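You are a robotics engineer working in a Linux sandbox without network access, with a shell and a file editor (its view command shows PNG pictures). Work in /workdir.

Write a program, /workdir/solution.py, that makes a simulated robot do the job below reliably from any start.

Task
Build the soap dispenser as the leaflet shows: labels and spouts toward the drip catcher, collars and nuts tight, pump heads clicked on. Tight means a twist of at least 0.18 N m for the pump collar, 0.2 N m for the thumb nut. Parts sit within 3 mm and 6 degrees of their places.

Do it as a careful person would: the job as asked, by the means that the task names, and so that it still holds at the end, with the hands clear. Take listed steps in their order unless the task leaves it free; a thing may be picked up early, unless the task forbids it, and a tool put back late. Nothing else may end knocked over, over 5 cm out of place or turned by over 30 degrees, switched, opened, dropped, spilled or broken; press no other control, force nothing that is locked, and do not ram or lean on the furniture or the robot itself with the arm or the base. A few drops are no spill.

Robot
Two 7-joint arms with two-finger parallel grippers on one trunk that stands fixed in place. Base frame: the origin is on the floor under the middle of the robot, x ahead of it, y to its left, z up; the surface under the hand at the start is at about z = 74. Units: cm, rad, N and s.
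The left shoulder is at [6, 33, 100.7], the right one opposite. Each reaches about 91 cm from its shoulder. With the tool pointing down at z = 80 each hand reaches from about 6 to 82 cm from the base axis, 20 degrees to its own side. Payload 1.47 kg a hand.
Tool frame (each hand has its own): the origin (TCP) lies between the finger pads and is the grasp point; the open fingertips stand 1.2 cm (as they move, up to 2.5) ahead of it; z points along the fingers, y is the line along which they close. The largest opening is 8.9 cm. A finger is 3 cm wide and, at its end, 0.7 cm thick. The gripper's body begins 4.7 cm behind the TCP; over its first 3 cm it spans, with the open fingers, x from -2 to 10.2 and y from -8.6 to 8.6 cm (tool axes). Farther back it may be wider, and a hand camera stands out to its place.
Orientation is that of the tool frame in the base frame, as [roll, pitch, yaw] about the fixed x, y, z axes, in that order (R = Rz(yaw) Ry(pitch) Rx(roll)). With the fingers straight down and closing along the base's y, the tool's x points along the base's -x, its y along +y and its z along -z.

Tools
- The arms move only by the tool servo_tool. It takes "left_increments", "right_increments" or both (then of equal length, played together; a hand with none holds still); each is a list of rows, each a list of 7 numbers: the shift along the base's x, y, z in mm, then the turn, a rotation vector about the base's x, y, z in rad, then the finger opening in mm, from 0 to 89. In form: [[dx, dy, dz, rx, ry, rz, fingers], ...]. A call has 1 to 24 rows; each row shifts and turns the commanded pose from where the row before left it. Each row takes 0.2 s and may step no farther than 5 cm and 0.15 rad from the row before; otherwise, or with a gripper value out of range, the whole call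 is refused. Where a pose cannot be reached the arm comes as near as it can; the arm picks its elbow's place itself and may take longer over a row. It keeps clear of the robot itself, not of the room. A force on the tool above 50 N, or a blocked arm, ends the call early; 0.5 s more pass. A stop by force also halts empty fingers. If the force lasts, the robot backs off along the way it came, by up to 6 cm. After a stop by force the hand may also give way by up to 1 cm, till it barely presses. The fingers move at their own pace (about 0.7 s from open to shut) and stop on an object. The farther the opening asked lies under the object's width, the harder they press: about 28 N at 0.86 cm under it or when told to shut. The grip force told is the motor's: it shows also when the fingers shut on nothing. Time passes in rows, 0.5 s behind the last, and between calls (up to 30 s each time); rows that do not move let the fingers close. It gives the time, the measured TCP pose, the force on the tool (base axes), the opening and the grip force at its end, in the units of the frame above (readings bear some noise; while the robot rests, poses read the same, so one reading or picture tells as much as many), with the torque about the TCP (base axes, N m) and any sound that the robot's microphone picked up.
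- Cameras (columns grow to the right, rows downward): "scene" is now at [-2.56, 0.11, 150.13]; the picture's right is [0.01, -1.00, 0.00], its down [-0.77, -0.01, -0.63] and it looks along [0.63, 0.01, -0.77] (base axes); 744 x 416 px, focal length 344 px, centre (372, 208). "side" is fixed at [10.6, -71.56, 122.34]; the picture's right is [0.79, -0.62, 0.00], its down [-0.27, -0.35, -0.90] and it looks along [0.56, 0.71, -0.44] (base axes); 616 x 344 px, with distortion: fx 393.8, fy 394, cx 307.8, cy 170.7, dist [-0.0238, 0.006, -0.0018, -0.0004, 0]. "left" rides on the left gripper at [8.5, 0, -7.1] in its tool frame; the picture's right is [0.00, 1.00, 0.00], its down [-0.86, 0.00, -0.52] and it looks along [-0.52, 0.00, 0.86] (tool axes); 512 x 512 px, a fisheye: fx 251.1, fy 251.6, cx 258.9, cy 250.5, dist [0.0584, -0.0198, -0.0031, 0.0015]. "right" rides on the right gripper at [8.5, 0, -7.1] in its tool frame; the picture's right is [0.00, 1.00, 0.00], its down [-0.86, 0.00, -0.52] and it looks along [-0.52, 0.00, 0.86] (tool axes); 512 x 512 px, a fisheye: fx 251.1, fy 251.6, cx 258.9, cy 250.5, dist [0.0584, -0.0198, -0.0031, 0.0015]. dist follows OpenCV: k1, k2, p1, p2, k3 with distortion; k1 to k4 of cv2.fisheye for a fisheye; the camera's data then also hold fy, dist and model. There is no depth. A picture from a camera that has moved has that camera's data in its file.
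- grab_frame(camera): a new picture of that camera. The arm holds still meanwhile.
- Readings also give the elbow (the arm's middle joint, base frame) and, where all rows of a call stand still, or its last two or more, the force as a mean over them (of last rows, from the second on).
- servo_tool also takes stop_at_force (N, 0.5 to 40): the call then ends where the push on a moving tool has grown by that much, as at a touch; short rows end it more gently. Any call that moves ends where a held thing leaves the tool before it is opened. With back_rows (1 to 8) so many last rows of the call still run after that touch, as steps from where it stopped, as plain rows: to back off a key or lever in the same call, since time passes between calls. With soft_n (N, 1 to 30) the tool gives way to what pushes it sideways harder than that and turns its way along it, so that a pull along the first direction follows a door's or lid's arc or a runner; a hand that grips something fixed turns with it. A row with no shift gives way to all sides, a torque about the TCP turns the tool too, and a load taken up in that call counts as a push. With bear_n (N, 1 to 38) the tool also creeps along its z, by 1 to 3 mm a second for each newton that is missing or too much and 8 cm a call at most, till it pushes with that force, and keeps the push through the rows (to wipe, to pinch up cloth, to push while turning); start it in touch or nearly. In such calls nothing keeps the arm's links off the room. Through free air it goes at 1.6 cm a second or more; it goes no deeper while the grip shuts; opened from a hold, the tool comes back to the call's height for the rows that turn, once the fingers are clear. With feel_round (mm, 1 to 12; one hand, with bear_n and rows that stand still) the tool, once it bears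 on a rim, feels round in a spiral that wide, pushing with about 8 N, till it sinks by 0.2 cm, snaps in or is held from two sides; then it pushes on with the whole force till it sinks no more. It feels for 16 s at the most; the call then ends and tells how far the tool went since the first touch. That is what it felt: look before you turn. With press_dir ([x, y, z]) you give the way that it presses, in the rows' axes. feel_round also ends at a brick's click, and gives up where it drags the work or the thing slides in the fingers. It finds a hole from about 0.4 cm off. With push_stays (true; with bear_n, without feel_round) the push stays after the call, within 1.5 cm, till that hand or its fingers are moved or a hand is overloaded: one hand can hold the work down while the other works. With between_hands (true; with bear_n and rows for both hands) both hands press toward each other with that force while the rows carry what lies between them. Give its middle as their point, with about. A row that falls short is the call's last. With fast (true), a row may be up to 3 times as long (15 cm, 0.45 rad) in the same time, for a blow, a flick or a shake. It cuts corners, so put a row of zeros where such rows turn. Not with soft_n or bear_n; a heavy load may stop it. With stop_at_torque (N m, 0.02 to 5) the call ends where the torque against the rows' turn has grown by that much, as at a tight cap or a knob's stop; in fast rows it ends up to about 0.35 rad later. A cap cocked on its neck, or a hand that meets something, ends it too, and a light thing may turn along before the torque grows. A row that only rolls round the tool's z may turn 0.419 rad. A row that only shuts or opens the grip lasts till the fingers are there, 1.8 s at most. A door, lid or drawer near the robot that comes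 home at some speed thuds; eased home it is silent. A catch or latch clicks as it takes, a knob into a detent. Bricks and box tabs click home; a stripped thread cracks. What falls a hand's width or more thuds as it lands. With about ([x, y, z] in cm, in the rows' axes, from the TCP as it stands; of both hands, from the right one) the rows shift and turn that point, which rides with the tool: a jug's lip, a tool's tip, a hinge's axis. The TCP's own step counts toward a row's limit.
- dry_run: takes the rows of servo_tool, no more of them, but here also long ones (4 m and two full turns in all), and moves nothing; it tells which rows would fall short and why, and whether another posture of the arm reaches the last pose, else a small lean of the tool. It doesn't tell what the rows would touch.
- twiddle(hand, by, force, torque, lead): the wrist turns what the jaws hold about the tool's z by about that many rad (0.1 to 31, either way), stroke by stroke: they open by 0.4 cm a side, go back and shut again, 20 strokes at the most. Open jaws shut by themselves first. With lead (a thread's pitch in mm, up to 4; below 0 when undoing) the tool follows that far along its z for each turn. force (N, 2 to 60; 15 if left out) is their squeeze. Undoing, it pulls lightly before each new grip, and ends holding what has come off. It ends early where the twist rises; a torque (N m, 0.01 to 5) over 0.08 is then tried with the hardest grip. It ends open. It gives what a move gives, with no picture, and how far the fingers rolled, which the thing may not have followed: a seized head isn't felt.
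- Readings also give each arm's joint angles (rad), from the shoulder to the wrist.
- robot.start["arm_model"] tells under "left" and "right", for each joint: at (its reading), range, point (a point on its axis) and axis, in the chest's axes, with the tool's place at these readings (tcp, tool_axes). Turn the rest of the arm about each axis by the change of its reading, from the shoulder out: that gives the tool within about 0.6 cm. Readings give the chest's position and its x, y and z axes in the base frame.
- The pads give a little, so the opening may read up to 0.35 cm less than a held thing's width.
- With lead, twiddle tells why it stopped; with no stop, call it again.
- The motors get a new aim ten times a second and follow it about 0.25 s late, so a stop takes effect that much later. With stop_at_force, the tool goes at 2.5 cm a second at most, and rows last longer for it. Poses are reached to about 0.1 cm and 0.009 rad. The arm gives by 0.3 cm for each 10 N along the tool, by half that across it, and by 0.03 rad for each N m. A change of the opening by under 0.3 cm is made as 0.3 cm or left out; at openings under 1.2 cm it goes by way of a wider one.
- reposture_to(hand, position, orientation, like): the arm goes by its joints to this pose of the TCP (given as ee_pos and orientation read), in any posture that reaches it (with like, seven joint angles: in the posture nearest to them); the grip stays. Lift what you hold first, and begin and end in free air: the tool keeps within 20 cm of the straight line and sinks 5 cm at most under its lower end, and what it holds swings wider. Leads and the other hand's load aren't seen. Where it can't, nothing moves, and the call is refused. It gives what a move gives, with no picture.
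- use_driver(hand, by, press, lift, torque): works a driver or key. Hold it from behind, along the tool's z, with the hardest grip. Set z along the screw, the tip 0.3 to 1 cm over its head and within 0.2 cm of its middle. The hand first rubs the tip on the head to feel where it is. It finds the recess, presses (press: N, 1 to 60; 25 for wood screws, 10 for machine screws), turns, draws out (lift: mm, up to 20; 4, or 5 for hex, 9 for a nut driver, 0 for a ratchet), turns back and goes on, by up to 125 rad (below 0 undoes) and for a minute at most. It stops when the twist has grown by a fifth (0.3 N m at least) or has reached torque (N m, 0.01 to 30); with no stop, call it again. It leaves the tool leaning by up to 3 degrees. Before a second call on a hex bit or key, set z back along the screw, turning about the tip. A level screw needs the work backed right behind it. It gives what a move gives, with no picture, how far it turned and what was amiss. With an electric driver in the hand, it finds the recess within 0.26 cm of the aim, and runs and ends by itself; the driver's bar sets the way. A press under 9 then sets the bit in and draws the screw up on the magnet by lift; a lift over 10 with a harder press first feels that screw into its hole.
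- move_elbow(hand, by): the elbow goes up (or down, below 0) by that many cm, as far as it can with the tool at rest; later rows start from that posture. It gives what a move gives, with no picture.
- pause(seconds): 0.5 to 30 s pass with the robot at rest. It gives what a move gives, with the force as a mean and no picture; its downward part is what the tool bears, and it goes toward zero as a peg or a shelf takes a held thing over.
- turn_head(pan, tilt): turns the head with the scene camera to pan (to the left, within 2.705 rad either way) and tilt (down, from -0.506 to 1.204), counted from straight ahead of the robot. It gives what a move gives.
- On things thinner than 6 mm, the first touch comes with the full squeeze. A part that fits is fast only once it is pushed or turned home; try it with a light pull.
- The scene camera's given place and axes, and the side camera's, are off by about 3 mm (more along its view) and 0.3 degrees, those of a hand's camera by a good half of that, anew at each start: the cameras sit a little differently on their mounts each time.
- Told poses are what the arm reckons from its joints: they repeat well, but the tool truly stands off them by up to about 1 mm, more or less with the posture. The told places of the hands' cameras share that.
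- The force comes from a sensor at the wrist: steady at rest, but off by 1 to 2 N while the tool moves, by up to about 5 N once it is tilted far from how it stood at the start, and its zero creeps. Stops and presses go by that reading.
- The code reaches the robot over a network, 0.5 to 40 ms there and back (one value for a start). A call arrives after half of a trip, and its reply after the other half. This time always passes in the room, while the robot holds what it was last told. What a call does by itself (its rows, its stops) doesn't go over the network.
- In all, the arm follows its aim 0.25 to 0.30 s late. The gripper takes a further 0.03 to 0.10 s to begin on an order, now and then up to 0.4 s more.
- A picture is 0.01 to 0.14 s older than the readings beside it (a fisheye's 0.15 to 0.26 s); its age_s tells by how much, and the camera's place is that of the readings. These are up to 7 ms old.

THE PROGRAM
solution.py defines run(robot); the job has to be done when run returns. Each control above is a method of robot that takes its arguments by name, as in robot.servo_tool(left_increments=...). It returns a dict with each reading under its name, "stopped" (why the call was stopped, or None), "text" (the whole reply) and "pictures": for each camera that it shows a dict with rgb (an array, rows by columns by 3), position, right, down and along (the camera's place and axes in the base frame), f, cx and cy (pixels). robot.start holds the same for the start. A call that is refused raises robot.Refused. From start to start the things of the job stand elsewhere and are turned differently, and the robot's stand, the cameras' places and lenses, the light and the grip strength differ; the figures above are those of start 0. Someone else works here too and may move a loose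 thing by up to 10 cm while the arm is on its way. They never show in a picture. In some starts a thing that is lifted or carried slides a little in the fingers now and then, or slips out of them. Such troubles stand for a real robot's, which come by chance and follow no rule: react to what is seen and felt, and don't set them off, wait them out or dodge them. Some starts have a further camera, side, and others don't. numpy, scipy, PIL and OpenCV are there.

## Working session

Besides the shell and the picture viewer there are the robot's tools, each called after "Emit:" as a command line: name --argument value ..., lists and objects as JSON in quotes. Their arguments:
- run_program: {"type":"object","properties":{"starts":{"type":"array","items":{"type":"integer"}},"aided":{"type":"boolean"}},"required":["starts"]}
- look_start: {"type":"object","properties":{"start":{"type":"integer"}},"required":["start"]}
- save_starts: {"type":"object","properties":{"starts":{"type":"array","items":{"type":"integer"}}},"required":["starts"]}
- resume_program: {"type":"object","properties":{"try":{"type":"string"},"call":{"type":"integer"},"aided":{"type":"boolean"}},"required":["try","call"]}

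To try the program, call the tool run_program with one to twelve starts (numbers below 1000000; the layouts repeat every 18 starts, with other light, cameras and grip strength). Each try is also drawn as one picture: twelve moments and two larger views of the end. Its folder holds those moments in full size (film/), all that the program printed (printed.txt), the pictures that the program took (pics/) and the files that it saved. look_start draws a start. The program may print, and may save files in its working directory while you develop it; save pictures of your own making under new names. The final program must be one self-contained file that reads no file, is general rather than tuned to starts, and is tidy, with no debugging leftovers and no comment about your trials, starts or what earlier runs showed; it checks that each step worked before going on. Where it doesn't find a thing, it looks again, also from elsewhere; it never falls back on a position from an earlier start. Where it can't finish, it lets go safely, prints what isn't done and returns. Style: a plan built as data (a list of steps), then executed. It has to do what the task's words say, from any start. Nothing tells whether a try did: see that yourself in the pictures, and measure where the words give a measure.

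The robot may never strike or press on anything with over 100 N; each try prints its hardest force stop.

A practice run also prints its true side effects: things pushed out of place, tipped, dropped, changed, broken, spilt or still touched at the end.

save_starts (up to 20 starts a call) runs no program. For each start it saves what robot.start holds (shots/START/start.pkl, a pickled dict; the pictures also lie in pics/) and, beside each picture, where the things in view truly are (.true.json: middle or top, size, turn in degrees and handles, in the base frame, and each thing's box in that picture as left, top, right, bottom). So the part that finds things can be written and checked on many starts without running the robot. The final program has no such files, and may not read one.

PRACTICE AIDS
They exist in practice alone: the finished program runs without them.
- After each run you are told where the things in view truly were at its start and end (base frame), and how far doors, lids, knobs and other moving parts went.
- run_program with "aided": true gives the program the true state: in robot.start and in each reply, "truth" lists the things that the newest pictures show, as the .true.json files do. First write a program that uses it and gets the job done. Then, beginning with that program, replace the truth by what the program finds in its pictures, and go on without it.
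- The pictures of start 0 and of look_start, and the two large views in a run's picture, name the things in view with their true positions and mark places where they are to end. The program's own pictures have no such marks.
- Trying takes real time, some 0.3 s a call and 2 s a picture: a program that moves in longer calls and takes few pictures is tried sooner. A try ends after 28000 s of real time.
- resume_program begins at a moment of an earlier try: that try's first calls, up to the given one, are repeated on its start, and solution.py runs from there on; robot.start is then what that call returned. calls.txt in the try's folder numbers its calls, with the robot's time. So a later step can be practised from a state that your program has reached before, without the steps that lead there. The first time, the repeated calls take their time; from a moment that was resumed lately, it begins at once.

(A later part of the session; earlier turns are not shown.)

```bash
cd /workdir && cat src/d_parts.py src/e_find.py
```

```text
# ---------------------------------------------------------------- the things of the job (cm)

TRAY_FLOOR = 0.4
RACK_FLOOR = 0.6
PITCH = 7.0
POST_Y = 12.5
WELL_X = -6.1
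POCKET_FLOOR = 1.2


@dataclass(frozen=True)
class Tint:
    """Ranges of brightness, redness and blueness, as logs against the table's wood."""
    light: tuple
    red: tuple = (-0.21, -0.12)
    blue: tuple = (0.2, 0.38)

    def likeness(self, colours):
        low, high = np.array([self.light, self.red, self.blue]).T
        excess = np.maximum(np.maximum(low - colours, colours - high), 0) / (0.2, 0.05, 0.07)
        return np.exp(-(excess ** 2).sum(-1))


BROWN = Tint((-1.3, -0.55), (0.25, 0.45), (-0.45, -0.05))
CREAM = Tint((0.0, 0.5), (-0.14, -0.09), (0.1, 0.19))
GREEN = Tint((-1.1, -0.1), (-0.7, -0.35), (-0.1, 0.15))
GOLD = Tint((-1.1, 0.7), (-0.2, 0.12), (-0.9, -0.2))
PALE = Tint((-0.05, 0.9))
GREY = Tint((-0.8, 0.9))
DARK = Tint((-1.8, -0.15), blue=(0.2, 0.45))


@dataclass(frozen=True, eq=False)
class Kind:
    """What a thing looks like. Face and beside are points on its top and just off it."""
    shape: Shape
    tint: Tint
    face: np.ndarray
    beside: np.ndarray
    period: float
    cell: float = 0.3
    standing: "Kind" = None    # for a part that has fallen over, its kind when upright

    @property
    def attitude(self):
        return self.shape.attitude if self.standing else np.eye(4)

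    @property
    def twists(self):
        return np.eye(6)[[0, 1, 5] if self.period else [0, 1]]


def spots(z, *prisms):
    return np.vstack([prism.rim(z)[:, :3] for prism in prisms])


def base_kind():
    pockets = [block(2.77, 2.77, 0, 3.2, 0, k * PITCH) for k in (-1, 0, 1)]
    plate = block(6.25, 14.5, 0, POCKET_FLOOR, -2.75)
    well, wall = block(2.1, 10.1, 0, 1.8, WELL_X), block(2.5, 10.55, 0, 1.8, WELL_X)
    posts = [cylinder(radius, 0, top, 0, y) for y in (-POST_Y, POST_Y)
             for radius, top in ((0.7, 10.55), (0.3, 12.65))]
    shape = Shape((block(3.2, 10.2, 0, 3.2), plate, wall, *posts),
                  (*(pocket.rim(3.2, -1) for pocket in pockets), well.rim(1.8, -1), wall.rim(1.8, 1),
                   plate.rim(POCKET_FLOOR, -1)))
    face = spots(POCKET_FLOOR, block(1, 9, 0, 0, WELL_X), *(block(5, 0.8, 0, 0, -2.75, y) for y in (-13, 13)))
    return Kind(shape, DARK, face, spots(POCKET_FLOOR, block(8, 16, 0, 0, -2.75)), 2 * math.pi)


def leaflet_kind():
    """An A3 sheet that leans back by 30 degrees on its stand."""
    sheet, slope = block(14.9, 21.0, 0, 0, 14.9).rim(0, 1), turn((0, -rad(60), 0))
    rim = np.column_stack([sheet[:, :3] @ slope.T + 0.55 * UP, sheet[:, 3:6] @ slope.T, sheet[:, 6]])
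    stairs = [block((20 - front) / 2, 21.3, 0, (front + 2) * math.sqrt(3), (20 + front) / 2)
              for front in np.arange(-0.5, 14, 1.5)]
    beside = block(0.4, 20, 0, 0, -1.2), block(1, 0.5, 0, 0, 1, -23), block(1, 0.5, 0, 0, 1, 23)
    return Kind(Shape(tuple(stairs), (rim,), opaque=False), PALE,
                spots(0.55, block(0.4, 20, 0, 0, 1.2)), spots(0.55, *beside), 2 * math.pi)


def tray_kind():
    walls = [block(0.15, 13, 0, 1.4, x) for x in (-9.85, 9.85)]
    walls += [block(10, 0.15, 0, 1.4, 0, y) for y in (-12.85, 12.85)]
    shape = Shape((block(10, 13, 0, TRAY_FLOOR), *walls), (Prism(9.72, 12.72, 1, 0, 0).rim(1.4, -1),))
    return Kind(shape, GREY, spots(1, block(9, 12, 0, 0)), spots(1, block(11, 14, 0, 0)), math.pi)


def rack_kind():
    """The tubes' rack is never searched for: it stands where they do."""
    shape = Shape((block(1.6, 8.0, 0, 5.3), block(3.1, 8.3, 0, 0.6)), ())
    return Kind(shape, BROWN, np.zeros((0, 3)), np.zeros((0, 3)), math.pi)


def bottle_kind(tint):
    body, neck = Pebble(2.67, 2.67, 0.38, 0.12, 9.2), cylinder(1.25, 9.2, 10.95)
    rims = neck.rim(10.95), cylinder(0.63, 0, 0).rim(10.95, -1)
    return Kind(Shape((body, neck), rims, (0, 1), soft_rims=(body.rim(9.0),)), tint,
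                spots(9.2, block(2.1, 2.1, 0, 0)), spots(9.2, block(3.5, 3.5, 0, 0)), math.pi / 2)


def tube_kind():
    stem, body, flange = cylinder(0.4, 11.3, 13.5), cylinder(0.7, 9.8, 11.3), cylinder(1.22, 9.5, 9.8)
    shape = Shape((stem, body, flange, cylinder(0.58, 6.7, 9.5), cylinder(0.28, 0, 6.7)),
                  (stem.rim(13.5), body.rim(11.3), flange.rim(9.8)), (0, 1, 3))
    return Kind(shape, PALE, spots(9.8, cylinder(0.9, 0, 0)), spots(9.8, cylinder(1.8, 0, 0)), 0, 0.15)


def ring_kind(tint, radius, foot, top, hole):
    ring = cylinder(radius, foot, top)
    shape = Shape((ring, cylinder(hole + 0.3, 0, top)),
                  (ring.rim(top), ring.rim(foot), cylinder(hole, 0, 0).rim(top)), (0,))
    return Kind(shape, tint, spots(top, cylinder((radius + hole) / 2, 0, 0)),
                spots(top, cylinder(radius + 0.6, 0, 0)), 0, 0.15)


def head_kind():
    cap, spout = cylinder(1.18, 0, 2.1), block(2.0, 0.35, 1.55, 2.0, -3.2)
    shape = Shape((cap, spout), (cap.rim(2.1), cap.rim(0), spout.rim(2.0), spout.rim(1.55)), (0,))
    return Kind(shape, DARK, spots(2.0, cylinder(0.7, 0, 0), block(1.7, 0.1, 0, 0, -3.2)),
                spots(2.0, block(3.9, 1.8, 0, 0, -2)), 2 * math.pi, 0.15)


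def bar_kind():
    plate = block(2.5, 14.0, 0, 0.9)
    holes = [cylinder(1.76, 0, 0, 0, k * PITCH) for k in (-1, 0, 1)]
    holes += [cylinder(0.34, 0, 0, 0, y) for y in (-POST_Y, POST_Y)]
    shape = Shape((plate,), (plate.rim(0.9), plate.rim(0), *(hole.rim(0.9) for hole in holes)))
    return Kind(shape, GREY, spots(0.9, *(block(1.6, 0.8, 0, 0, 0, y) for y in (-10.5, -3.5, 3.5, 10.5))),
                spots(0.9, block(3.4, 14.9, 0, 0)), math.pi)


def catcher_kind():
    dish = block(2.0, 10.0, 0, 1.6)
    shape = Shape((dish,), (dish.rim(1.6, 1), dish.rim(0), block(1.74, 9.75, 0, 0).rim(1.6, -1)))
    return Kind(shape, PALE, spots(1.6, block(0.8, 8.8, 0, 0)), spots(1.6, block(3.0, 11.0, 0, 0)), math.pi)


def fallen_bottle_kind(bottle):
    shape = tipped(bottle.shape, frame((-4.66, 0, 2.67), turn((0, rad(90), 0))))
    face = spots(5.34, block(0.8, 2, 0, 0, -3.2), block(0.2, 2, 0, 0, 3.8))
    return Kind(shape, bottle.tint, face, spots(5.34, block(5.4, 3.5, 0, 0)), 2 * math.pi, standing=bottle)


def fallen_tube_kind(tube):
    """It rests on its tip and its flange."""
    shape = tipped(replace(tube.shape, outlined=(0, 1, 3, 4)), frame((-6.7, 0, 0.28), turn((0, rad(84.4), 0))))
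    return Kind(shape, PALE, spots(1.0, block(3, 0.2, 0, 0, 3.3)), spots(1.0, block(7.5, 1.7, 0, 0)),
                2 * math.pi, 0.2, tube)


BASE, LEAFLET, TRAY, RACK = base_kind(), leaflet_kind(), tray_kind(), rack_kind()
SHAMPOO, CONDITIONER, BODY_WASH = BOTTLES = tuple(map(bottle_kind, (BROWN, CREAM, GREEN)))
CATCHER, TUBE, BAR, HEAD = catcher_kind(), tube_kind(), bar_kind(), head_kind()
COLLAR, NUT = ring_kind(GREY, 1.59, 0, 1.7, 0.75), ring_kind(GOLD, 1.32, 0.45, 1.4, 0.33)
FALLEN = {TUBE: fallen_tube_kind(TUBE), **{bottle: fallen_bottle_kind(bottle) for bottle in BOTTLES}}


# ---------------------------------------------------------------- finding things

def around(pose, half):
    x, y = pose[:2, 3]
    return x - half, x + half, y - half, y + half


def chart(kind, views, points):
    """The views laid over the points: edge direction (as a doubled angle) and likeness of colour."""
    total, weights = np.zeros(points.shape[:2] + (3,)), np.full(points.shape[:2], 0.003)
    for view in views:
        weight = view.worth(points)
        if weight.max() > 0:
            image = cv2.GaussianBlur(view.sample(view.colours, view.project(points)), (0, 0), 0.6)
            along_x, along_y = np.gradient(image * (1, 2, 2), axis=(0, 1))
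            power = (along_x ** 2 + along_y ** 2).sum(2) + 0.05 ** 2
            total += weight[..., None] * np.dstack([(along_y ** 2 - along_x ** 2).sum(2) / power,
                                                    -2 * (along_x * along_y).sum(2) / power,
                                                    kind.tint.likeness(image)])
            weights += weight
    return cv2.GaussianBlur((total / weights[..., None]).astype(np.float32), (0, 0), 0.7)


def stencil(kind, yaw):
    """The kernel that answers to a thing of this kind, so turned, in a chart."""
    rims = np.vstack(kind.shape.rims + kind.shape.soft_rims)
    rims = rims[np.abs(rims[:, 2] - kind.face[0, 2]) < 0.7]
    half = int(np.abs(np.hypot(*np.vstack([rims[:, :2], kind.beside[:, :2]]).T)).max() / kind.cell) + 2
    kernel = np.zeros((2 * half + 1, 2 * half + 1, 3), np.float32)
    doubled = 2 * (np.arctan2(rims[:, 4], rims[:, 3]) + yaw)
    for points, layer, weight in ((rims, 0, np.cos(doubled)), (rims, 1, np.sin(doubled)),
                                  (kind.face, 2, 0.8), (kind.beside, 2, -0.4)):
        cells = (points[:, :3] @ turn(UP * yaw).T / kind.cell).round().astype(int) + half
        np.add.at(kernel, (cells[:, 0], cells[:, 1], layer), weight / len(points))
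    return kernel


def suspects(kind, views, area, z, count, yaws=None):
    """The likeliest poses in the area of a thing of this kind with its foot at z."""
    if yaws is None:
        yaws = np.arange(0, kind.period, 1.8 * kind.cell / kind.shape.radius) if kind.period else [0.0]
    rim = int(kind.shape.radius / kind.cell) + 8
    points = grid(np.add(area, np.array([-1, 1, -1, 1]) * rim * kind.cell), kind.cell, z + kind.face[0, 2])
    layers = cv2.split(chart(kind, views, points))
    points = points[rim:-rim, rim:-rim]
    best, turned = np.full(points.shape[:2], -1.0), np.zeros(points.shape[:2])
    for yaw in yaws:
        answer = sum(cv2.filter2D(layer, -1, kernel) for layer, kernel
                     in zip(layers, cv2.split(stencil(kind, yaw))))[rim:-rim, rim:-rim]
        turned[answer > best] = yaw
        best = np.maximum(best, answer)
    poses = []
    while len(poses) < count and best.max() > 0.1:
        peak = np.unravel_index(best.argmax(), best.shape)
        poses.append(upright(*points[peak][:2], z, turned[peak]))
        best[np.linalg.norm(points - points[peak], axis=2) < 2] = -1
    return poses


def colouring(kind, pose, view):
    """How well the colour at the pose suits a thing of this kind, from 0.35 to 1."""
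    face = apply(pose, kind.face)
    colours = view.sample(view.colours, view.project(face))[view.sees(face)]
    return 0.35 + 0.65 * min(1.0, kind.tint.likeness(colours).mean() / 0.7) if len(colours) else 1.0


def examine(kind, pose, view, swing=0.1):
    """Fit a resting thing in one view; gives how well its edges show (0 to 1), the share seen and the pose."""
    twists = np.vstack([np.eye(6)[2], kind.twists])
    fitted = fit(kind.shape, pose, [view], twists, (0.08, 0.7, 0.7, swing)[:len(twists)])
    edges, share = support(kind.shape, fitted, view)
    return edges * min(1.0, share / 0.25), share, shifted(fitted, (pose - fitted)[2, 3] * UP)


def sinking(kind, pose, view):
    """How far under this pose the view shows a thing that can only have gone straight down."""
    tries = [fit(kind.shape, shifted(pose, -depth * UP), [view], np.eye(6)[:3], (0.1, 0.1, 0.2), (5, 3, 2))
             for depth in (0, 0.4, 0.8, 1.2)]
    best = max(tries, key=lambda p: support(kind.shape, p, view)[0] - 0.15 * abs(p[2, 3] - pose[2, 3]))
    sight = apply(pose, kind.face).mean(0) - view.eye
    gauge = UP - 0.7 * sight * sight[2] / (sight @ sight)      # a camera is least sure along its line of sight
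    return (pose - best)[:3, 3] @ gauge / gauge[2]


def label_votes(kind, pose, view):
    """For each side of a bottle, a quarter turn apart from -x on: above 0 if it shows the label."""
    votes = np.zeros(4)
    for side in range(4):
        facing = pose @ upright(0, 0, 0, side * math.pi / 2)
        label, plain = (apply(facing, [(-2.7, y, z) for y in np.linspace(-1.3, 1.3, 5) for z in heights])
                        for heights in ((4.2, 5.0, 6.0, 6.8), (2.2, 2.5, 2.8, 8.1)))
        sight = apply(inverse(facing), view.eye) - (-2.7, 0, 5)
        square = -sight[0] / np.linalg.norm(sight)
        pixels = square * view.focal[0] / np.linalg.norm(sight)
        if square > 0.22 and pixels > 1.3 and view.sees(label).mean() > 0.7 and view.sees(plain).mean() > 0.2:
            inner, outer = (np.median(view.sample(view.colours, view.project(p))[view.sees(p), 0])
                            for p in (label, plain))
            contrast = (inner - outer) * (-1 if kind is CONDITIONER else 1)
            votes[side] = np.clip((contrast - 0.4) / 0.25, -1, 1) * min(1.0, pixels / 2.5, square / 0.4)
    return votes


def calibrate(pose, views):
    """Fit the base and the hands' camera mounts to the base's and the fingers' edges in (hand, view) pairs."""
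    spread = np.r_[3, 3, 0.1, np.tile([0.1, 0.1, 0.2] + [0.003] * 3, 2), np.full(3 * len(views), 0.06)]
    state, fingers = np.zeros(len(spread)), finger_outline()
    mounts = {"left": slice(3, 9), "right": slice(9, 15)}
    for reach in (10, 6, 4, 3, 2, 2):
        base, rows = moved(pose, state[:3] @ BASE.twists), []
        for i, (hand, view) in enumerate(views):
            mount, arm_error = mounts[hand], slice(15 + 3 * i, 18 + 3 * i)
            axes = np.kron(np.eye(2), view.remount(moved(np.eye(4), state[mount])).pose[:3, :3].T)
            own = view.unmasked().find_edges(fingers, view.tool, reach)
            room = view.find_edges(BASE.shape, shifted(base, state[arm_error]), reach)
            for edges in (own, room) if reach < 10 else (own,):
                slopes = np.zeros((len(edges[0]), len(state)))
                slopes[:, mount] = -view.drift(*edges[:2], axes, view.eye)
                if edges is room:
                    slopes[:, :3] = view.drift(*edges[:2], BASE.twists, base[:3, 3])
                    slopes[:, arm_error] = view.drift(*edges[:2], np.eye(6)[:3], base[:3, 3])
                rows.append((slopes, *edges[2:]))
        state += robust_step(*map(np.concatenate, zip(*rows)), reach, state, spread)
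    return (moved(pose, state[:3] @ BASE.twists),
            {hand: moved(np.eye(4), state[mount]) for hand, mount in mounts.items()})
```

```bash
cd /workdir && cat src/f_hand.py src/g_world.py
```

```text
# ---------------------------------------------------------------- the hands

HANDS = ("left", "right")
SIDE = {"left": 1, "right": -1}
SHOULDER = {hand: np.array([6.0, 33.0 * SIDE[hand], 100.7]) for hand in HANDS}
FINGERS_DOWN = np.diag([1.0, -1.0, -1.0])
CAMERA = np.array([8.5, 0.0, -7.1])
WIDE_OPEN = 8.9
LEAST_REACH = 0.7


def tool_pose(state):
    """From x, y, z, the heading of the camera's side, and the fingers' lean that way and to its left."""
    x, y, z, yaw, ahead, aside = state
    return frame((x, y, z), turn(UP * yaw) @ turn((aside, -ahead, 0)) @ FINGERS_DOWN)


def tool_state(pose, near):
    """The inverse of tool_pose, with the heading wound up to lie nearest to the given one."""
    lean = math.acos(np.clip(-pose[2, 2], -1, 1)) * heading(bearing(pose[:3, 2]))
    yaw = near + wrap(yaw_of(turn(np.cross(UP, lean)) @ pose[:3, :3]) - near)
    return np.array([*pose[:3, 3], yaw, lean @ heading(yaw), lean @ heading(yaw + math.pi / 2)])


def outward(hand, point):
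    return bearing(np.subtract(point[:2], SHOULDER[hand][:2]))


def easy_heading(hand, point):
    """The heading that leaves the wrist the most room to roll either way."""
    return outward(hand, point) - SIDE[hand] * rad(20)


def spare_reach(hand, poses):
    axis = poses[..., :3, 2]
    flange = poses[..., :3, 3] - 24.68 * axis - SHOULDER[hand]
    along = (flange * axis).sum(-1)
    return 64.89 - np.hypot(along, np.linalg.norm(flange - along[..., None] * axis, axis=-1) - 7.6)


def elbow_room(poses):
    """How far the fingers and the hand's camera stay outside the robot's own space."""
    points = np.stack([poses[..., :2, 3], poses[..., :2, 3] + poses[..., :2, :3] @ CAMERA])
    shoulder = np.hypot(points[..., 0] - SHOULDER["left"][0], np.abs(points[..., 1]) - SHOULDER["left"][1])
    return np.minimum(shoulder - 20.5, points[..., 0] - 19).min(0)


def strain(hand, poses):
    """What these poses cost the arm in stretch, roll and a straight wrist; infinite if out of reach."""
    x, y, z = np.moveaxis(poses[..., :3, 3] - SHOULDER[hand], -1, 0)
    way, out = np.arctan2(y, x), np.hypot(x, y)
    roll = wrap(np.arctan2(poses[..., 0, 1], -poses[..., 1, 1]) - way + SIDE[hand] * rad(20))
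    lean = np.arcsin(np.clip((poses[..., 0, 2] * x + poses[..., 1, 2] * y) / out, -1, 1))
    aside = np.abs(poses[..., 1, 2] * x - poses[..., 0, 2] * y) / out
    wrist = out + 1j * z + (24.68j - 7.6) * np.exp(1j * lean)
    span = np.abs(wrist)
    bend = np.angle(wrist) - np.arccos(np.clip((344 + span ** 2) / (70.2 * span), -1, 1)) + rad(77) - lean
    spare, room = spare_reach(hand, poses), elbow_room(poses)
    cost = ((roll / 2.2) ** 4 + 0.1 * roll ** 2 + 0.3 * np.maximum(2.2 - spare, 0) ** 2
            + 0.8 * np.minimum(np.arctan2(aside + 0.05, bend), 1.4) ** 2 + 3 * aside ** 2
            + 0.08 * np.maximum(5 - room, 0) ** 2)
    return np.where((spare > LEAST_REACH) & (np.abs(roll) < rad(135)) & (span > 17) & (room > 0), cost, np.inf)


def in_reach(hand, pose):
    """The pose, brought toward the shoulder or away from the robot as far as the arm needs."""
    while spare_reach(hand, pose) < LEAST_REACH:
        pose = shifted(pose, -0.2 * heading(outward(hand, pose[:3, 3])))
    while elbow_room(pose) < 0:
        pose = shifted(pose, (0.2, 0, 0))
    return pose


def leaned_out(hand, pose):
    """The pose, leaned about its TCP as far as the arm needs to reach it."""
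    swing = np.cross(heading(outward(hand, pose[:3, 3])), UP)
    for angle in np.radians(np.arange(0, 30, 0.5)):
        leaned = moved(pose, np.r_[0, 0, 0, angle * swing])
        if spare_reach(hand, leaned) >= LEAST_REACH:
            break
    return in_reach(hand, leaned)


def viewpoint(hand, eye, target):
    """The cost of putting the hand's camera at the eye with the target in plain view, and the pose for it."""
    poses = np.array([tool_pose((0, 0, 0, outward(hand, eye) + rad(swing), rad(lean), 0))
                      for swing in range(-105, 106, 15) for lean in (0, 10, 20, 30)])
    poses[:, :3, 3] = eye - poses[:, :3, :3] @ CAMERA
    x, y, z = ((target - eye) @ poses[:, :3, :3]).T
    off_centre = ((np.arctan2(x, z) + rad(10)) / rad(22)) ** 2 + (np.arctan2(y, z) / rad(42)) ** 2
    costs = strain(hand, poses) + off_centre ** 2
    return costs.min(), poses[costs.argmin()]


@cache
def hand_skin(opening):
    """Points all over the fingers, the gripper, its camera and the wrist, in the tool frame."""
    fingers = np.vstack([box_points(*box, 0.8 if i == 0 else 1.2) for i, box in enumerate(finger_boxes(opening))])
    rest = [((-2, -4.5, -7.7), (2, 4.5, -4.7), 1.4), ((-3.8, -5.2, -17), (3.8, 5.2, -7.7), 1.7),
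            ((6.3, -2.1, -9.5), (10.3, 2.1, -4.7), 1.4), ((3, -2, -14), (10, 2, -8), 2.0),
            ((-5.5, -5.5, -30), (5.5, 5.5, -17), 3.0)]
    return np.vstack([fingers, fingers * (1, -1, 1), *(box_points(*box) for box in rest)])


HOVER = 7.0


@dataclass(frozen=True)
class Handling:
    """How a part is held and set in its place."""
    width: float               # between the pads
    opening: float             # on the way in and out
    tips: float                # height of the fingertips over the part's foot
    entry: float               # the straight way down to its seat
    slack: float               # how far over its seat it may come to rest
    standoff: float            # how far the hand stands back to see the seat
    turns: tuple = (0,)        # turns of the part that are as good as none (degrees)
    headings: tuple = (0, 180)
    leans: tuple = (0, 5, 10, 15, 20, 25, 30)
    points: tuple = ((0, 0),)
    slants: tuple = (0,)       # leans along the line of the grip, good only for setting it aside
    droop: float = 0.0         # how far it tips when it hangs from one wall

    def grasp(self, point, yaw, lean, slant):
        back = 1.05 * np.clip(lean / rad(30), -1, 1)
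        height = self.tips + (1.5 - abs(back)) * abs(math.sin(lean)) + self.width / 2 * abs(math.sin(slant))
        tool = tool_pose((*point, height, yaw, lean, slant))
        return shifted(tool, -tool[:3, :3] @ (-back, 0, fingertip(self.width)))

    def sag(self, grasp):
        """How the part tips about the fingertips, in its own frame, once it hangs from them."""
        pivot = np.array([grasp[0, 3], 0, self.tips + 0.4])
        tilt = turn((0, -rad(self.droop) * np.sign(pivot[0]), 0))
        return frame(pivot - tilt @ pivot, tilt)

    @cached_property
    def grasps(self):
        """Tool poses in the part's frame, how little each is liked, and whether it is slanted."""
        options = [(point, *np.radians(angles)) for point in self.points
                   for angles in product(self.headings, self.leans, self.slants)]
        return (np.array([self.grasp(*option) for option in options]),
                np.array([2 * lean ** 2 + (y / 10) ** 2 + 20 * abs(slant) for (_, y), _, lean, slant in options]),
                np.array([slant != 0 for *_, slant in options]))


ALL_ROUND = tuple(range(0, 360, 15))
HANDLING = {
    CATCHER: Handling(0.3, 2.5, 0.8, 3.0, 0.3, 4.0, (0, 180), (90, 270), (0, 8, 16),
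                      ((-1.87, 0), (1.87, 0)), droop=4.5),
    **dict.fromkeys(BOTTLES, Handling(2.46, 4.4, 9.5, 3.6, 0.5, 7.0, (0,), tuple(range(0, 360, 10)),
                                      (0, 8, 16, 24, 32, 40, 46, 52))),
    TUBE: Handling(1.38, 3.2, 10.05, 11.0, 0.4, 3.0, ALL_ROUND, ALL_ROUND, (15, 22, 28, 35)),
    COLLAR: Handling(3.19, 4.5, 0.3, 5.8, 0.55, 4.0, ALL_ROUND, ALL_ROUND),
    BAR: Handling(4.99, 6.3, 0.15, 7.0, 0.5, 3.0, (0, 180), (90, 270), (0, 8, 16, 25),
                  tuple((0, y) for y in (-10, -7, -3.5, 0, 3.5, 7, 10)), (0, -3, 3, -6, 6)),
    NUT: Handling(2.56, 4.0, 0.25, 2.4, 0.5, 3.5, ALL_ROUND, ALL_ROUND, (0, 5, 10, 15, 20, 25, 30, 35)),
    HEAD: Handling(2.39, 4.0, 0.5, 2.6, 0.9, 3.5, (0,), (-20, -10, 0, 10, 20)),
    **{FALLEN[bottle]: Handling(5.3, 7.0, 0.7, 4.0, 0.6, 3.0, (), (0, 180), (-22, -10, 0, 35, 45, 55), ((1.8, 0),))
       for bottle in BOTTLES},
    FALLEN[TUBE]: Handling(1.38, 3.2, 0.15, 11.0, 0.5, 3.0, ALL_ROUND, (0, 180), (-18, -10, 0, 35, 45, 55),
                           ((4.0, 0),)),
}


# ---------------------------------------------------------------- what stands where

SEEN = 0.55                # the share of its edges that must show for a thing to count as found
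STILL_THERE = 0.38         # and for one that was found before


@dataclass(eq=False)
class Thing:
    name: str
    kind: Kind
    pose: np.ndarray
    loose: bool = True         # still waiting to be built in
    sure: bool = True          # its place is borne out by the last picture that should show it
    faced: bool = False        # a bottle whose label is known to lie on its -x side
    screwed: float = 0.0       # how far it has been turned on its thread
    tried: list = field(default_factory=list)      # the legs begun from where it is now

    @property
    def part(self):
        return self.kind.standing or self.kind

    @property
    def radius(self):
        return self.kind.shape.radius

    def settle(self, pose):
        """Take note that it has been set down at this pose, which may stand a fallen part up."""
        if pose[2, 2] < 0.9:
            self.kind, pose = self.part, pose @ self.kind.attitude
        self.pose = pose


def gaps(points, things):
    """How near the points come to the table and to each solid of the things, up to 3 cm."""
    out = [min(3.0, points[:, 2].min() - TABLE)]
    for thing in things:
        shape, (x, y, z) = thing.kind.shape, thing.pose[:3, 3]
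        near = points[points[:, 2] < z + shape.height + 3]
        near = near[np.hypot(near[:, 0] - x, near[:, 1] - y) < shape.radius + 3]
        if len(near):
            near = (near - (x, y, z)) @ thing.pose[:3, :3]
            out += [min(3.0, solid.distance(near, 0.2)) for solid in shape.solids]
        else:
            out += [3.0] * len(shape.solids)
    return np.array(out)


class World:
    def __init__(self):
        self.things = []

    def others(self, thing):
        return [other for other in self.things if other is not thing]

    def of(self, kind):
        return [thing for thing in self.things if thing.part is kind]

    def screened(self, view, kind, pose, thing=None):
        """The view of a thing at this pose, blind where the other things stand before it."""
        line = np.linspace(pose[:2, 3], view.eye[:2], 12)
        return view.past([(other.pose, other.kind.shape.solids) for other in self.others(thing)
                          if other.sure and other.kind not in (LEAFLET, TRAY) and np.linalg.norm(
                              line - other.pose[:2, 3], axis=1).min() < other.radius + kind.shape.radius])

    def taken(self, kind, pose, thing=None):
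        """Whether a thing at this pose would stand inside another one."""
        core = apply(pose, np.vstack([kind.shape.skin * (0.7, 0.7, 0.6) + 0.3 * kind.shape.height * UP]))
        others = [other for other in self.others(thing) if other.sure and (kind, other.kind) != (TUBE, RACK)]
        return gaps(core, others)[1:].min(initial=1) < -0.3

    def floor(self, point):
        """The height of what a thing stands on at this point."""
        for tray in self.of(TRAY):
            if tray.kind.shape.solids[0].gap(apply(inverse(tray.pose), point)) < 0:
                return TABLE + TRAY_FLOOR
        return TABLE

    def search(self, kind, views, area, count, thing=None, yaws=None):
        """Free places in the area that show a thing of this kind, with their marks, the best first."""
        small = kind in (COLLAR, NUT, HEAD)
        z = TABLE + (RACK_FLOOR if kind is TUBE else TRAY_FLOOR if small else 0)
        poses, found = suspects(kind, views, area, z, count, yaws), []
        if kind.standing:
            poses += [pose @ upright(0, 0, 0, math.pi) for pose in poses]
        for pose in poses:
            if kind is not TUBE and kind in HANDLING:
                pose[2, 3] = self.floor(pose[:3, 3])
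            worth = [view.worth(apply(pose, kind.face)).mean() for view in views]
            best = [self.screened(views[i], kind, pose, thing)
                    for i in np.argsort(worth)[::-1][:3] if worth[i] > 0.3 * max(worth)]
            tries = [examine(kind, pose, view) for view in best]
            marks = [mark * min(1.0, share / 0.5) * colouring(kind, fitted, view)
                     for view, (mark, share, fitted) in zip(best, tries)]
            if tries and not self.taken(kind, tries[np.argmax(marks)][2], thing):
                found.append(((max(marks) + np.mean(marks)) / 2, tries[np.argmax(marks)][2]))
        return sorted((entry for entry in found if entry[0] > SEEN), key=lambda entry: -entry[0])

    def discover(self, name, kind, count, views, area=BENCH, yaws=None):
        """Add things of this kind till there are so many; tells whether there are."""
        if len(self.of(kind)) < count:
            for _, pose in self.search(kind, views, area, count + 5, yaws=yaws):
                if len(self.of(kind)) < count and not self.taken(kind, pose):
                    self.things.append(Thing(name, kind, pose, loose=kind in HANDLING))
        return len(self.of(kind)) == count

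    def check(self, thing, view, swing=0.1):
        """Examine the thing where it is thought to be; if it shows poorly there, also turned a little."""
        view = self.screened(view, thing.kind, thing.pose, thing)
        tries = [examine(thing.kind, thing.pose, view, swing)]
        if tries[0][0] < 0.65 and thing.kind.period and swing >= 0.1:
            others = (examine(thing.kind, thing.pose @ upright(0, 0, 0, yaw), view) for yaw in (-0.3, 0.3))
            tries += [other for other in others if other[0] > max(SEEN, tries[0][0] + 0.1)]
        return max(tries, key=lambda entry: entry[0])

    def pin(self, thing, view, swing=0.1):
        """Refit the thing near where it is thought to be; tells whether the view shows it there."""
        mark, _, pose = self.check(thing, view, swing)
        thing.sure = mark > STILL_THERE
        if thing.sure:
            thing.pose = pose
        return thing.sure

    def shift_of(self, thing, view):
        """The small move that takes a thing from where it is thought to be to where the view shows it."""
        kind, view = thing.kind, self.screened(view, thing.kind, thing.pose, thing)
        spread = (0.15, 0.15, 0.004)[:len(kind.twists)]
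        return fit(kind.shape, thing.pose, [view], kind.twists, spread) @ inverse(thing.pose)

    def missing(self, thing, view):
        """Whether the view should show the thing well and doesn't."""
        mark, share, _ = self.check(thing, view)
        return share > 0.7 and mark < 0.33

    def refind(self, thing, views, area):
        """Search the area for the thing, upright or fallen over."""
        found = [(mark, kind, pose) for kind in filter(None, (thing.part, FALLEN.get(thing.part)))
                 for mark, pose in self.search(kind, views, area, 6, thing)]
        if found:
            _, thing.kind, thing.pose = max(found, key=lambda entry: entry[0])
            thing.faced, thing.tried = False, []
        thing.sure = bool(found)
        return thing.sure

    def watch(self, view, besides):
        """Notice loose things that the view should show well and that have been moved."""
        for thing in self.others(besides):
            if thing.loose and view.worth(apply(thing.pose, thing.kind.face)).min() > 0.5 and self.missing(thing, view):
                self.refind(thing, [view], around(thing.pose, 12))

    def sides_in_sight(self, thing, eye):
        """How well each side of a bottle, a quarter turn apart from -x on, is seen from the eye."""
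        normals = np.array([-heading(yaw_of(thing.pose) + side * math.pi / 2) for side in range(4)])
        spots = thing.pose[:3, 3] + 4 * UP + 2.7 * normals
        seen = np.interp(((eye - spots) * normals).sum(1) / np.linalg.norm(eye - spots, axis=1), (0.22, 0.4), (0, 1))
        for other in self.others(thing):
            back = inverse(other.pose)
            seen *= ~hidden(apply(back, spots), apply(back, eye), other.kind.shape.solids)
        return seen

    def read_label(self, thing, views):
        """Turn a bottle's frame to its label, if the views tell on which side that is."""
        votes = sum(label_votes(thing.kind, thing.pose, self.screened(view, thing.kind, thing.pose, thing))
                    for view in views)
        second, first = np.sort(np.clip(votes, -1.5, 3))[-2:]
        if first - second > 0.8 and (first > 0.6 or (first > -0.2 and second < -0.7)):
            thing.pose = thing.pose @ upright(0, 0, 0, votes.argmax() * math.pi / 2)
            thing.faced = True
        return thing.faced
```

```bash
cd /workdir && cat src/h_plan.py src/i_arm.py
```

```text
# ---------------------------------------------------------------- planning

@dataclass(frozen=True, eq=False)
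class Leg:
    """One pick and place: the hand, its pose in the part's frame, and where the part goes."""
    cost: float
    hand: str
    grasp: np.ndarray
    goal: np.ndarray
    last: bool


def crowding(tool, rise, opening, things):
    """How tight it is for the hand at this pose and on the way up from it; infinite if it would touch."""
    skin = apply(tool, hand_skin(opening))
    room = gaps(np.vstack([skin + z * UP for z in np.linspace(0, rise, 4)]), things)
    return np.inf if room.min() < 0.05 else (np.maximum(1.2 - room[1:], 0) ** 2).sum()


class Planner:
    """Chooses how to move one thing among the others."""

    def __init__(self, thing, others, avoid=None):
        self.thing, self.others, self.avoid, self.handling = thing, others, avoid, HANDLING[thing.kind]
        self.grasps, self.dislike, slanted = self.handling.grasps
        self.unfit = np.where(slanted, np.inf, 0)
        self.pick = self.strains(thing.pose[None], HOVER) + self.dislike
        for leg in thing.tried:
            self.pick[HANDS.index(leg.hand), 0] += np.linalg.norm(self.grasps - leg.grasp, axis=(1, 2)) < 0.7
        self.pick_room = cache(lambda grasp: self.room(thing.pose, grasp, HOVER))

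    def strains(self, poses, rise):
        """By hand, pose and grasp."""
        tools = poses[:, None] @ self.grasps
        return np.array([np.maximum(strain(hand, tools), strain(hand, shifted(tools, rise * UP)))
                         for hand in HANDS])

    def room(self, pose, grasp, rise):
        return crowding(pose @ self.grasps[grasp], rise, self.handling.opening, self.others)

    def cheapest(self, costs, poses, rise, last):
        best, tried = None, 0
        for index in np.argsort(costs, axis=None):
            hand, pose, grasp = np.unravel_index(index, costs.shape)
            cost = costs[hand, pose, grasp]
            if cost >= (best.cost if best else np.inf) or tried > (60 if best else 600):
                break
            cost += self.pick_room(grasp)
            if cost < (best.cost if best else np.inf):
                cost, tried = cost + self.room(poses[pose], grasp, rise), tried + 1
                if cost < (best.cost if best else np.inf):
                    best = Leg(cost, HANDS[hand], self.grasps[grasp], poses[pose], last)
        return best

    def direct(self, goals):
        swing = np.array([0.05 * (turn_between(goal, self.thing.pose) ** 2).sum() for goal in goals])
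        rise = self.handling.entry
        costs = self.pick + self.strains(goals, rise) + swing[:, None] + self.unfit
        return self.cheapest(costs, goals, rise, True)

    def free_spots(self):
        """Poses on the open table where the thing could be set down, a bottle upright, and what each costs."""
        thing, poses, costs = self.thing, [], []
        kind = thing.part if thing.part in BOTTLES else thing.kind
        outline = kind.shape.skin[::3]
        for x, y, _ in grid((35, 62, -42, 55), 5, 0).reshape(-1, 3):
            for yaw in np.arange(0, math.pi if kind.period == math.pi else 2 * math.pi, math.pi / 6):
                pose = upright(x, y, TABLE, yaw)
                points = apply(pose, outline)
                room = np.array([points[:, 0].min() - 24] + [
                    min(solid.gap(apply(inverse(other.pose), points)).min() for solid in other.kind.shape.solids[:2])
                    - (9 if other is self.avoid else 4 if other.kind.shape.height > 4 else 0)
                    for other in self.others if apart(other.pose, pose) < 12 + other.radius + thing.radius])
                if room.min() > 1.5:
                    poses.append(pose @ kind.attitude @ inverse(thing.kind.attitude))
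                    costs.append((np.maximum(5 - room, 0) ** 2).sum() / 10 + 0.02 * apart(pose, thing.pose))
        return np.reshape(poses, (-1, 4, 4)), np.array(costs)

    def aside(self, goals=None):
        """A leg to a free spot; with goals, to one from which a second leg reaches them."""
        poses, costs = self.free_spots()
        if self.thing.kind is TUBE or not len(poses):
            return None
        rest = self.strains(poses, HOVER)
        if goals is not None:
            put = self.strains(goals, self.handling.entry) + self.dislike + self.unfit
            onward = np.full(put.shape, np.inf)
            for index in np.argsort(put, axis=None)[:min(200, np.isfinite(put).sum())]:
                at = np.unravel_index(index, put.shape)
                onward[at] = put[at] + self.room(goals[at[1]], at[2], self.handling.entry)
            costs = costs + (rest + onward.min(1, keepdims=True)).min((0, 2))
        return self.cheapest(self.pick + rest + costs[:, None] + 2, poses, HOVER, False)

    def toward(self, goal):
        """The next leg that brings the thing toward its goal, or None."""
        if not self.handling.turns:
            return self.aside()
        goals = np.array([goal @ upright(0, 0, 0, rad(angle)) for angle in self.handling.turns])
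        goals = goals @ inverse(self.thing.kind.attitude)
        legs = [self.direct(goals)]
        if not legs[0] or legs[0].cost > 6:
            legs.append(self.aside(goals))
        return min(filter(None, legs), key=lambda leg: leg.cost, default=None)


def from_above(hand, thing, yaw, rise=0.0):
    """The tool pose for screwing a ring, or so far over it: as upright as the arm can reach it."""
    handling = HANDLING[thing.kind]
    pads, grip = fingertip(handling.width) - 0.6, thing.pose[:3, 3] + (handling.tips + 0.7 + rise) * UP
    pose = leaned_out(hand, tool_pose((*grip + pads * UP, yaw, 0, 0)))
    return shifted(pose, (grip - apply(pose, (0, 0, pads))) * (1, 1, 0))


def way_between(hand, start, end):
    """Tool poses about 1.5 cm apart from one tool state to another, all within reach."""
    count = math.ceil(max(np.linalg.norm(end[:3] - start[:3]) / 1.5, np.linalg.norm(end[3:] - start[3:]) / 0.1, 1))
    return [in_reach(hand, tool_pose(state)) for state in np.linspace(start, end, count + 1)[1:]]


def route(hand, start, end, skin, things):
    """The lowest way up, across and down between two tool states that keeps the skin clear, or None.

    Gives the states at its corners. Near its ends it may pass as close to things as the ends do.
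    """
    def room(pose):
        return gaps(apply(pose, skin), things)

    ends = [(pose, room(pose)) for pose in map(tool_pose, (start, end))]

    def clear(pose, margin):
        need = np.minimum(*(there + margin / 8 * apart(pose, at) for at, there in ends))
        return (room(pose) > np.minimum(need, margin) - 0.25).all()

    lowest = max(start[2], end[2])
    for margin, height, back in product((1.6, 0.7), np.arange(lowest, max(lowest, 109) + 0.1, 2.0), (0, 10)):
        tops = [np.r_[state[0] - back * (state[0] > 50), state[1], height, state[3:]] for state in (start, end)]
        states = [start, *tops, end]
        if all(room(tool_pose(top)).min() > 0.1 for top in tops) and all(
                clear(pose, margin) for a, b in zip(states, states[1:]) for pose in way_between(hand, a, b)):
            return states[1:]
    return None


# ---------------------------------------------------------------- moving the arms

class Setback(Exception):
    """Something didn't go as meant; the step may be tried again."""


class Dropped(Setback):
    pass


class FellShort(Setback):
    pass


class Arm:
    def __init__(self, robot, hand, readings):
        self.robot, self.hand, self.readings = robot, hand, readings
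        self.mount = np.eye(4)
        self.aim, self.opening = self.pose, min(self.width, WIDE_OPEN)

    @property
    def pose(self):
        rotation = Rotation.from_euler("xyz", self.readings[f"{self.hand}_orientation"]).as_matrix()
        return frame(self.readings[f"{self.hand}_ee_pos"], rotation)

    @property
    def width(self):
        return self.readings[f"{self.hand}_grip_width"]

    @property
    def joints(self):
        return self.readings[f"{self.hand}_joint angles"]

    @property
    def state(self):
        return tool_state(self.aim, outward(self.hand, self.aim[:3, 3]) + SIDE[self.hand] * self.joints[6])

    @property
    def wound_up(self):
        """Whether the upper arm or the forearm has rolled far, which soon runs a joint to its end."""
        return abs(self.joints[2]) > 1.0 or abs(self.joints[4]) > 1.3

    def note(self, reply):
        self.readings.update({key: value for key, value in reply.items() if key != "pictures"})
        return reply

    def play(self, poses, **options):
        """Play one row for each pose. Tells whether a touch that was asked for ended them."""
        self.heard = ""
        while poses:
            batch, poses = poses[:24], poses[24:]
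            rows = [[*map(float, 10 * (new[:3, 3] - old[:3, 3])), *map(float, turn_between(new, old)),
                     10.0 * self.opening] for old, new in zip([self.aim, *batch], batch)]
            reply = self.note(self.robot.servo_tool(**{f"{self.hand}_increments": rows}, **options))
            self.heard += str(reply.get("heard", ""))
            short = "out of reach" in reply["text"]
            self.aim = self.pose if reply["stopped"] or short or "bear_n" in options else batch[-1]
            why = reply["stopped"] or ""
            if "left the tool" in why:
                raise Dropped("it slipped out of the fingers")
            if "as much as was asked" in why or ("feel_round" in options and "its limit" not in why):
                return True
            if why:
                raise Setback(why)
            if short:
                raise FellShort("the arm fell short")
        return False

    def follow(self, states, pace=3.5):
        """Go straight from each tool state to the next, easing in and out, and come to rest."""
        poses, state = [], self.state
        for end in states:
            span = max(np.linalg.norm(end[:3] - state[:3]) / pace, np.abs(end[3:] - state[3:]).sum() / 0.13)
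            if span > 1e-3:
                steps = np.ones(math.ceil(span) + 1)
                steps[[0, -1]] = 0.5
                poses += [in_reach(self.hand, tool_pose(state + share * (end - state)))
                          for share in np.cumsum(steps) / steps.sum()]
                poses.append(poses[-1])
            state = end
        poses += 2 * (poses[-1:] or [self.aim])
        self.play(subdivided(self.aim, poses))
        off = np.linalg.norm(self.pose[:3, 3] - self.aim[:3, 3])
        self.aim = blend(self.aim, self.pose, np.interp(off, (0.08, 0.2), (0.35, 1)))

    def glide(self, *poses, pace=2.5):
        self.follow([tool_state(pose, self.state[3]) for pose in poses], pace)

    def rise(self, height, pace=2.5):
        self.glide(shifted(self.aim, height * UP), pace=pace)

    def lower(self, goal, force, beyond=0.0):
        """Go gently to the goal and so far beyond, unless touching. Gives how far over the goal it ended."""
        way = max(self.aim[2, 3] - goal[2, 3], 0.1)
        left = np.r_[np.arange(way - 0.5, 1.0, -0.5), np.arange(min(way, 1.0), -beyond, -0.15), -beyond]
        self.play([shifted(blend(goal, self.aim, max(z, 0) / way), min(z, 0) * UP) for z in left],
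                  stop_at_force=force)
        return self.pose[2, 3] - goal[2, 3]

    def pull(self, height, force):
        """Go gently up; tells whether something held the hand back."""
        return self.play([shifted(self.aim, z * UP) for z in np.linspace(0, height, math.ceil(height / 0.4) + 1)[1:]],
                         stop_at_force=force)

    def press(self, force, rows=6, **options):
        self.play([self.aim] * rows, bear_n=force, press_dir=[0, 0, -1], **options)

    def unwind(self, pose):
        """Go by the joints to a pose that heads straight ahead, in the arm's plainest posture."""
        way = -SIDE[self.hand] * outward(self.hand, pose[:3, 3])
        with suppress(self.robot.Refused):
            self.note(self.robot.reposture_to(
                hand=self.hand, position=pose[:3, 3].tolist(), like=[way, 0.2, 0.0, 1.7, 0.0, 1.0, way],
                orientation=Rotation.from_matrix(pose[:3, :3]).as_euler("xyz").tolist()))
        self.aim = self.pose

    def grip(self, opening):
        self.opening = opening
        self.play([self.aim] * 3)

    def twiddle(self, **options):
        """Gives how far the fingers rolled and why they stopped."""
        reply = self.note(self.robot.twiddle(hand=self.hand, **options))
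        self.aim, self.opening = self.pose, self.width
        return float(reply.get("fingers rolled", 0)), reply["stopped"] or ""

    def look(self):
        picture = self.robot.grab_frame(camera=self.hand)["pictures"][self.hand]
        return View(picture, self.pose, self.width).remount(self.mount)


def blend(first, second, share):
    return moved(first, share * np.r_[second[:3, 3] - first[:3, 3], turn_between(second, first)])


def subdivided(start, poses):
    """The poses, with more between them wherever a step is too long for one row."""
    out = []
    for old, new in zip([start, *poses], poses):
        count = math.ceil(max(np.linalg.norm(new[:3, 3] - old[:3, 3]) / 4.8,
                              np.linalg.norm(turn_between(new, old)) / 0.145, 1))
        out += [blend(old, new, k / count) for k in range(1, count)] + [new]
    return out
```

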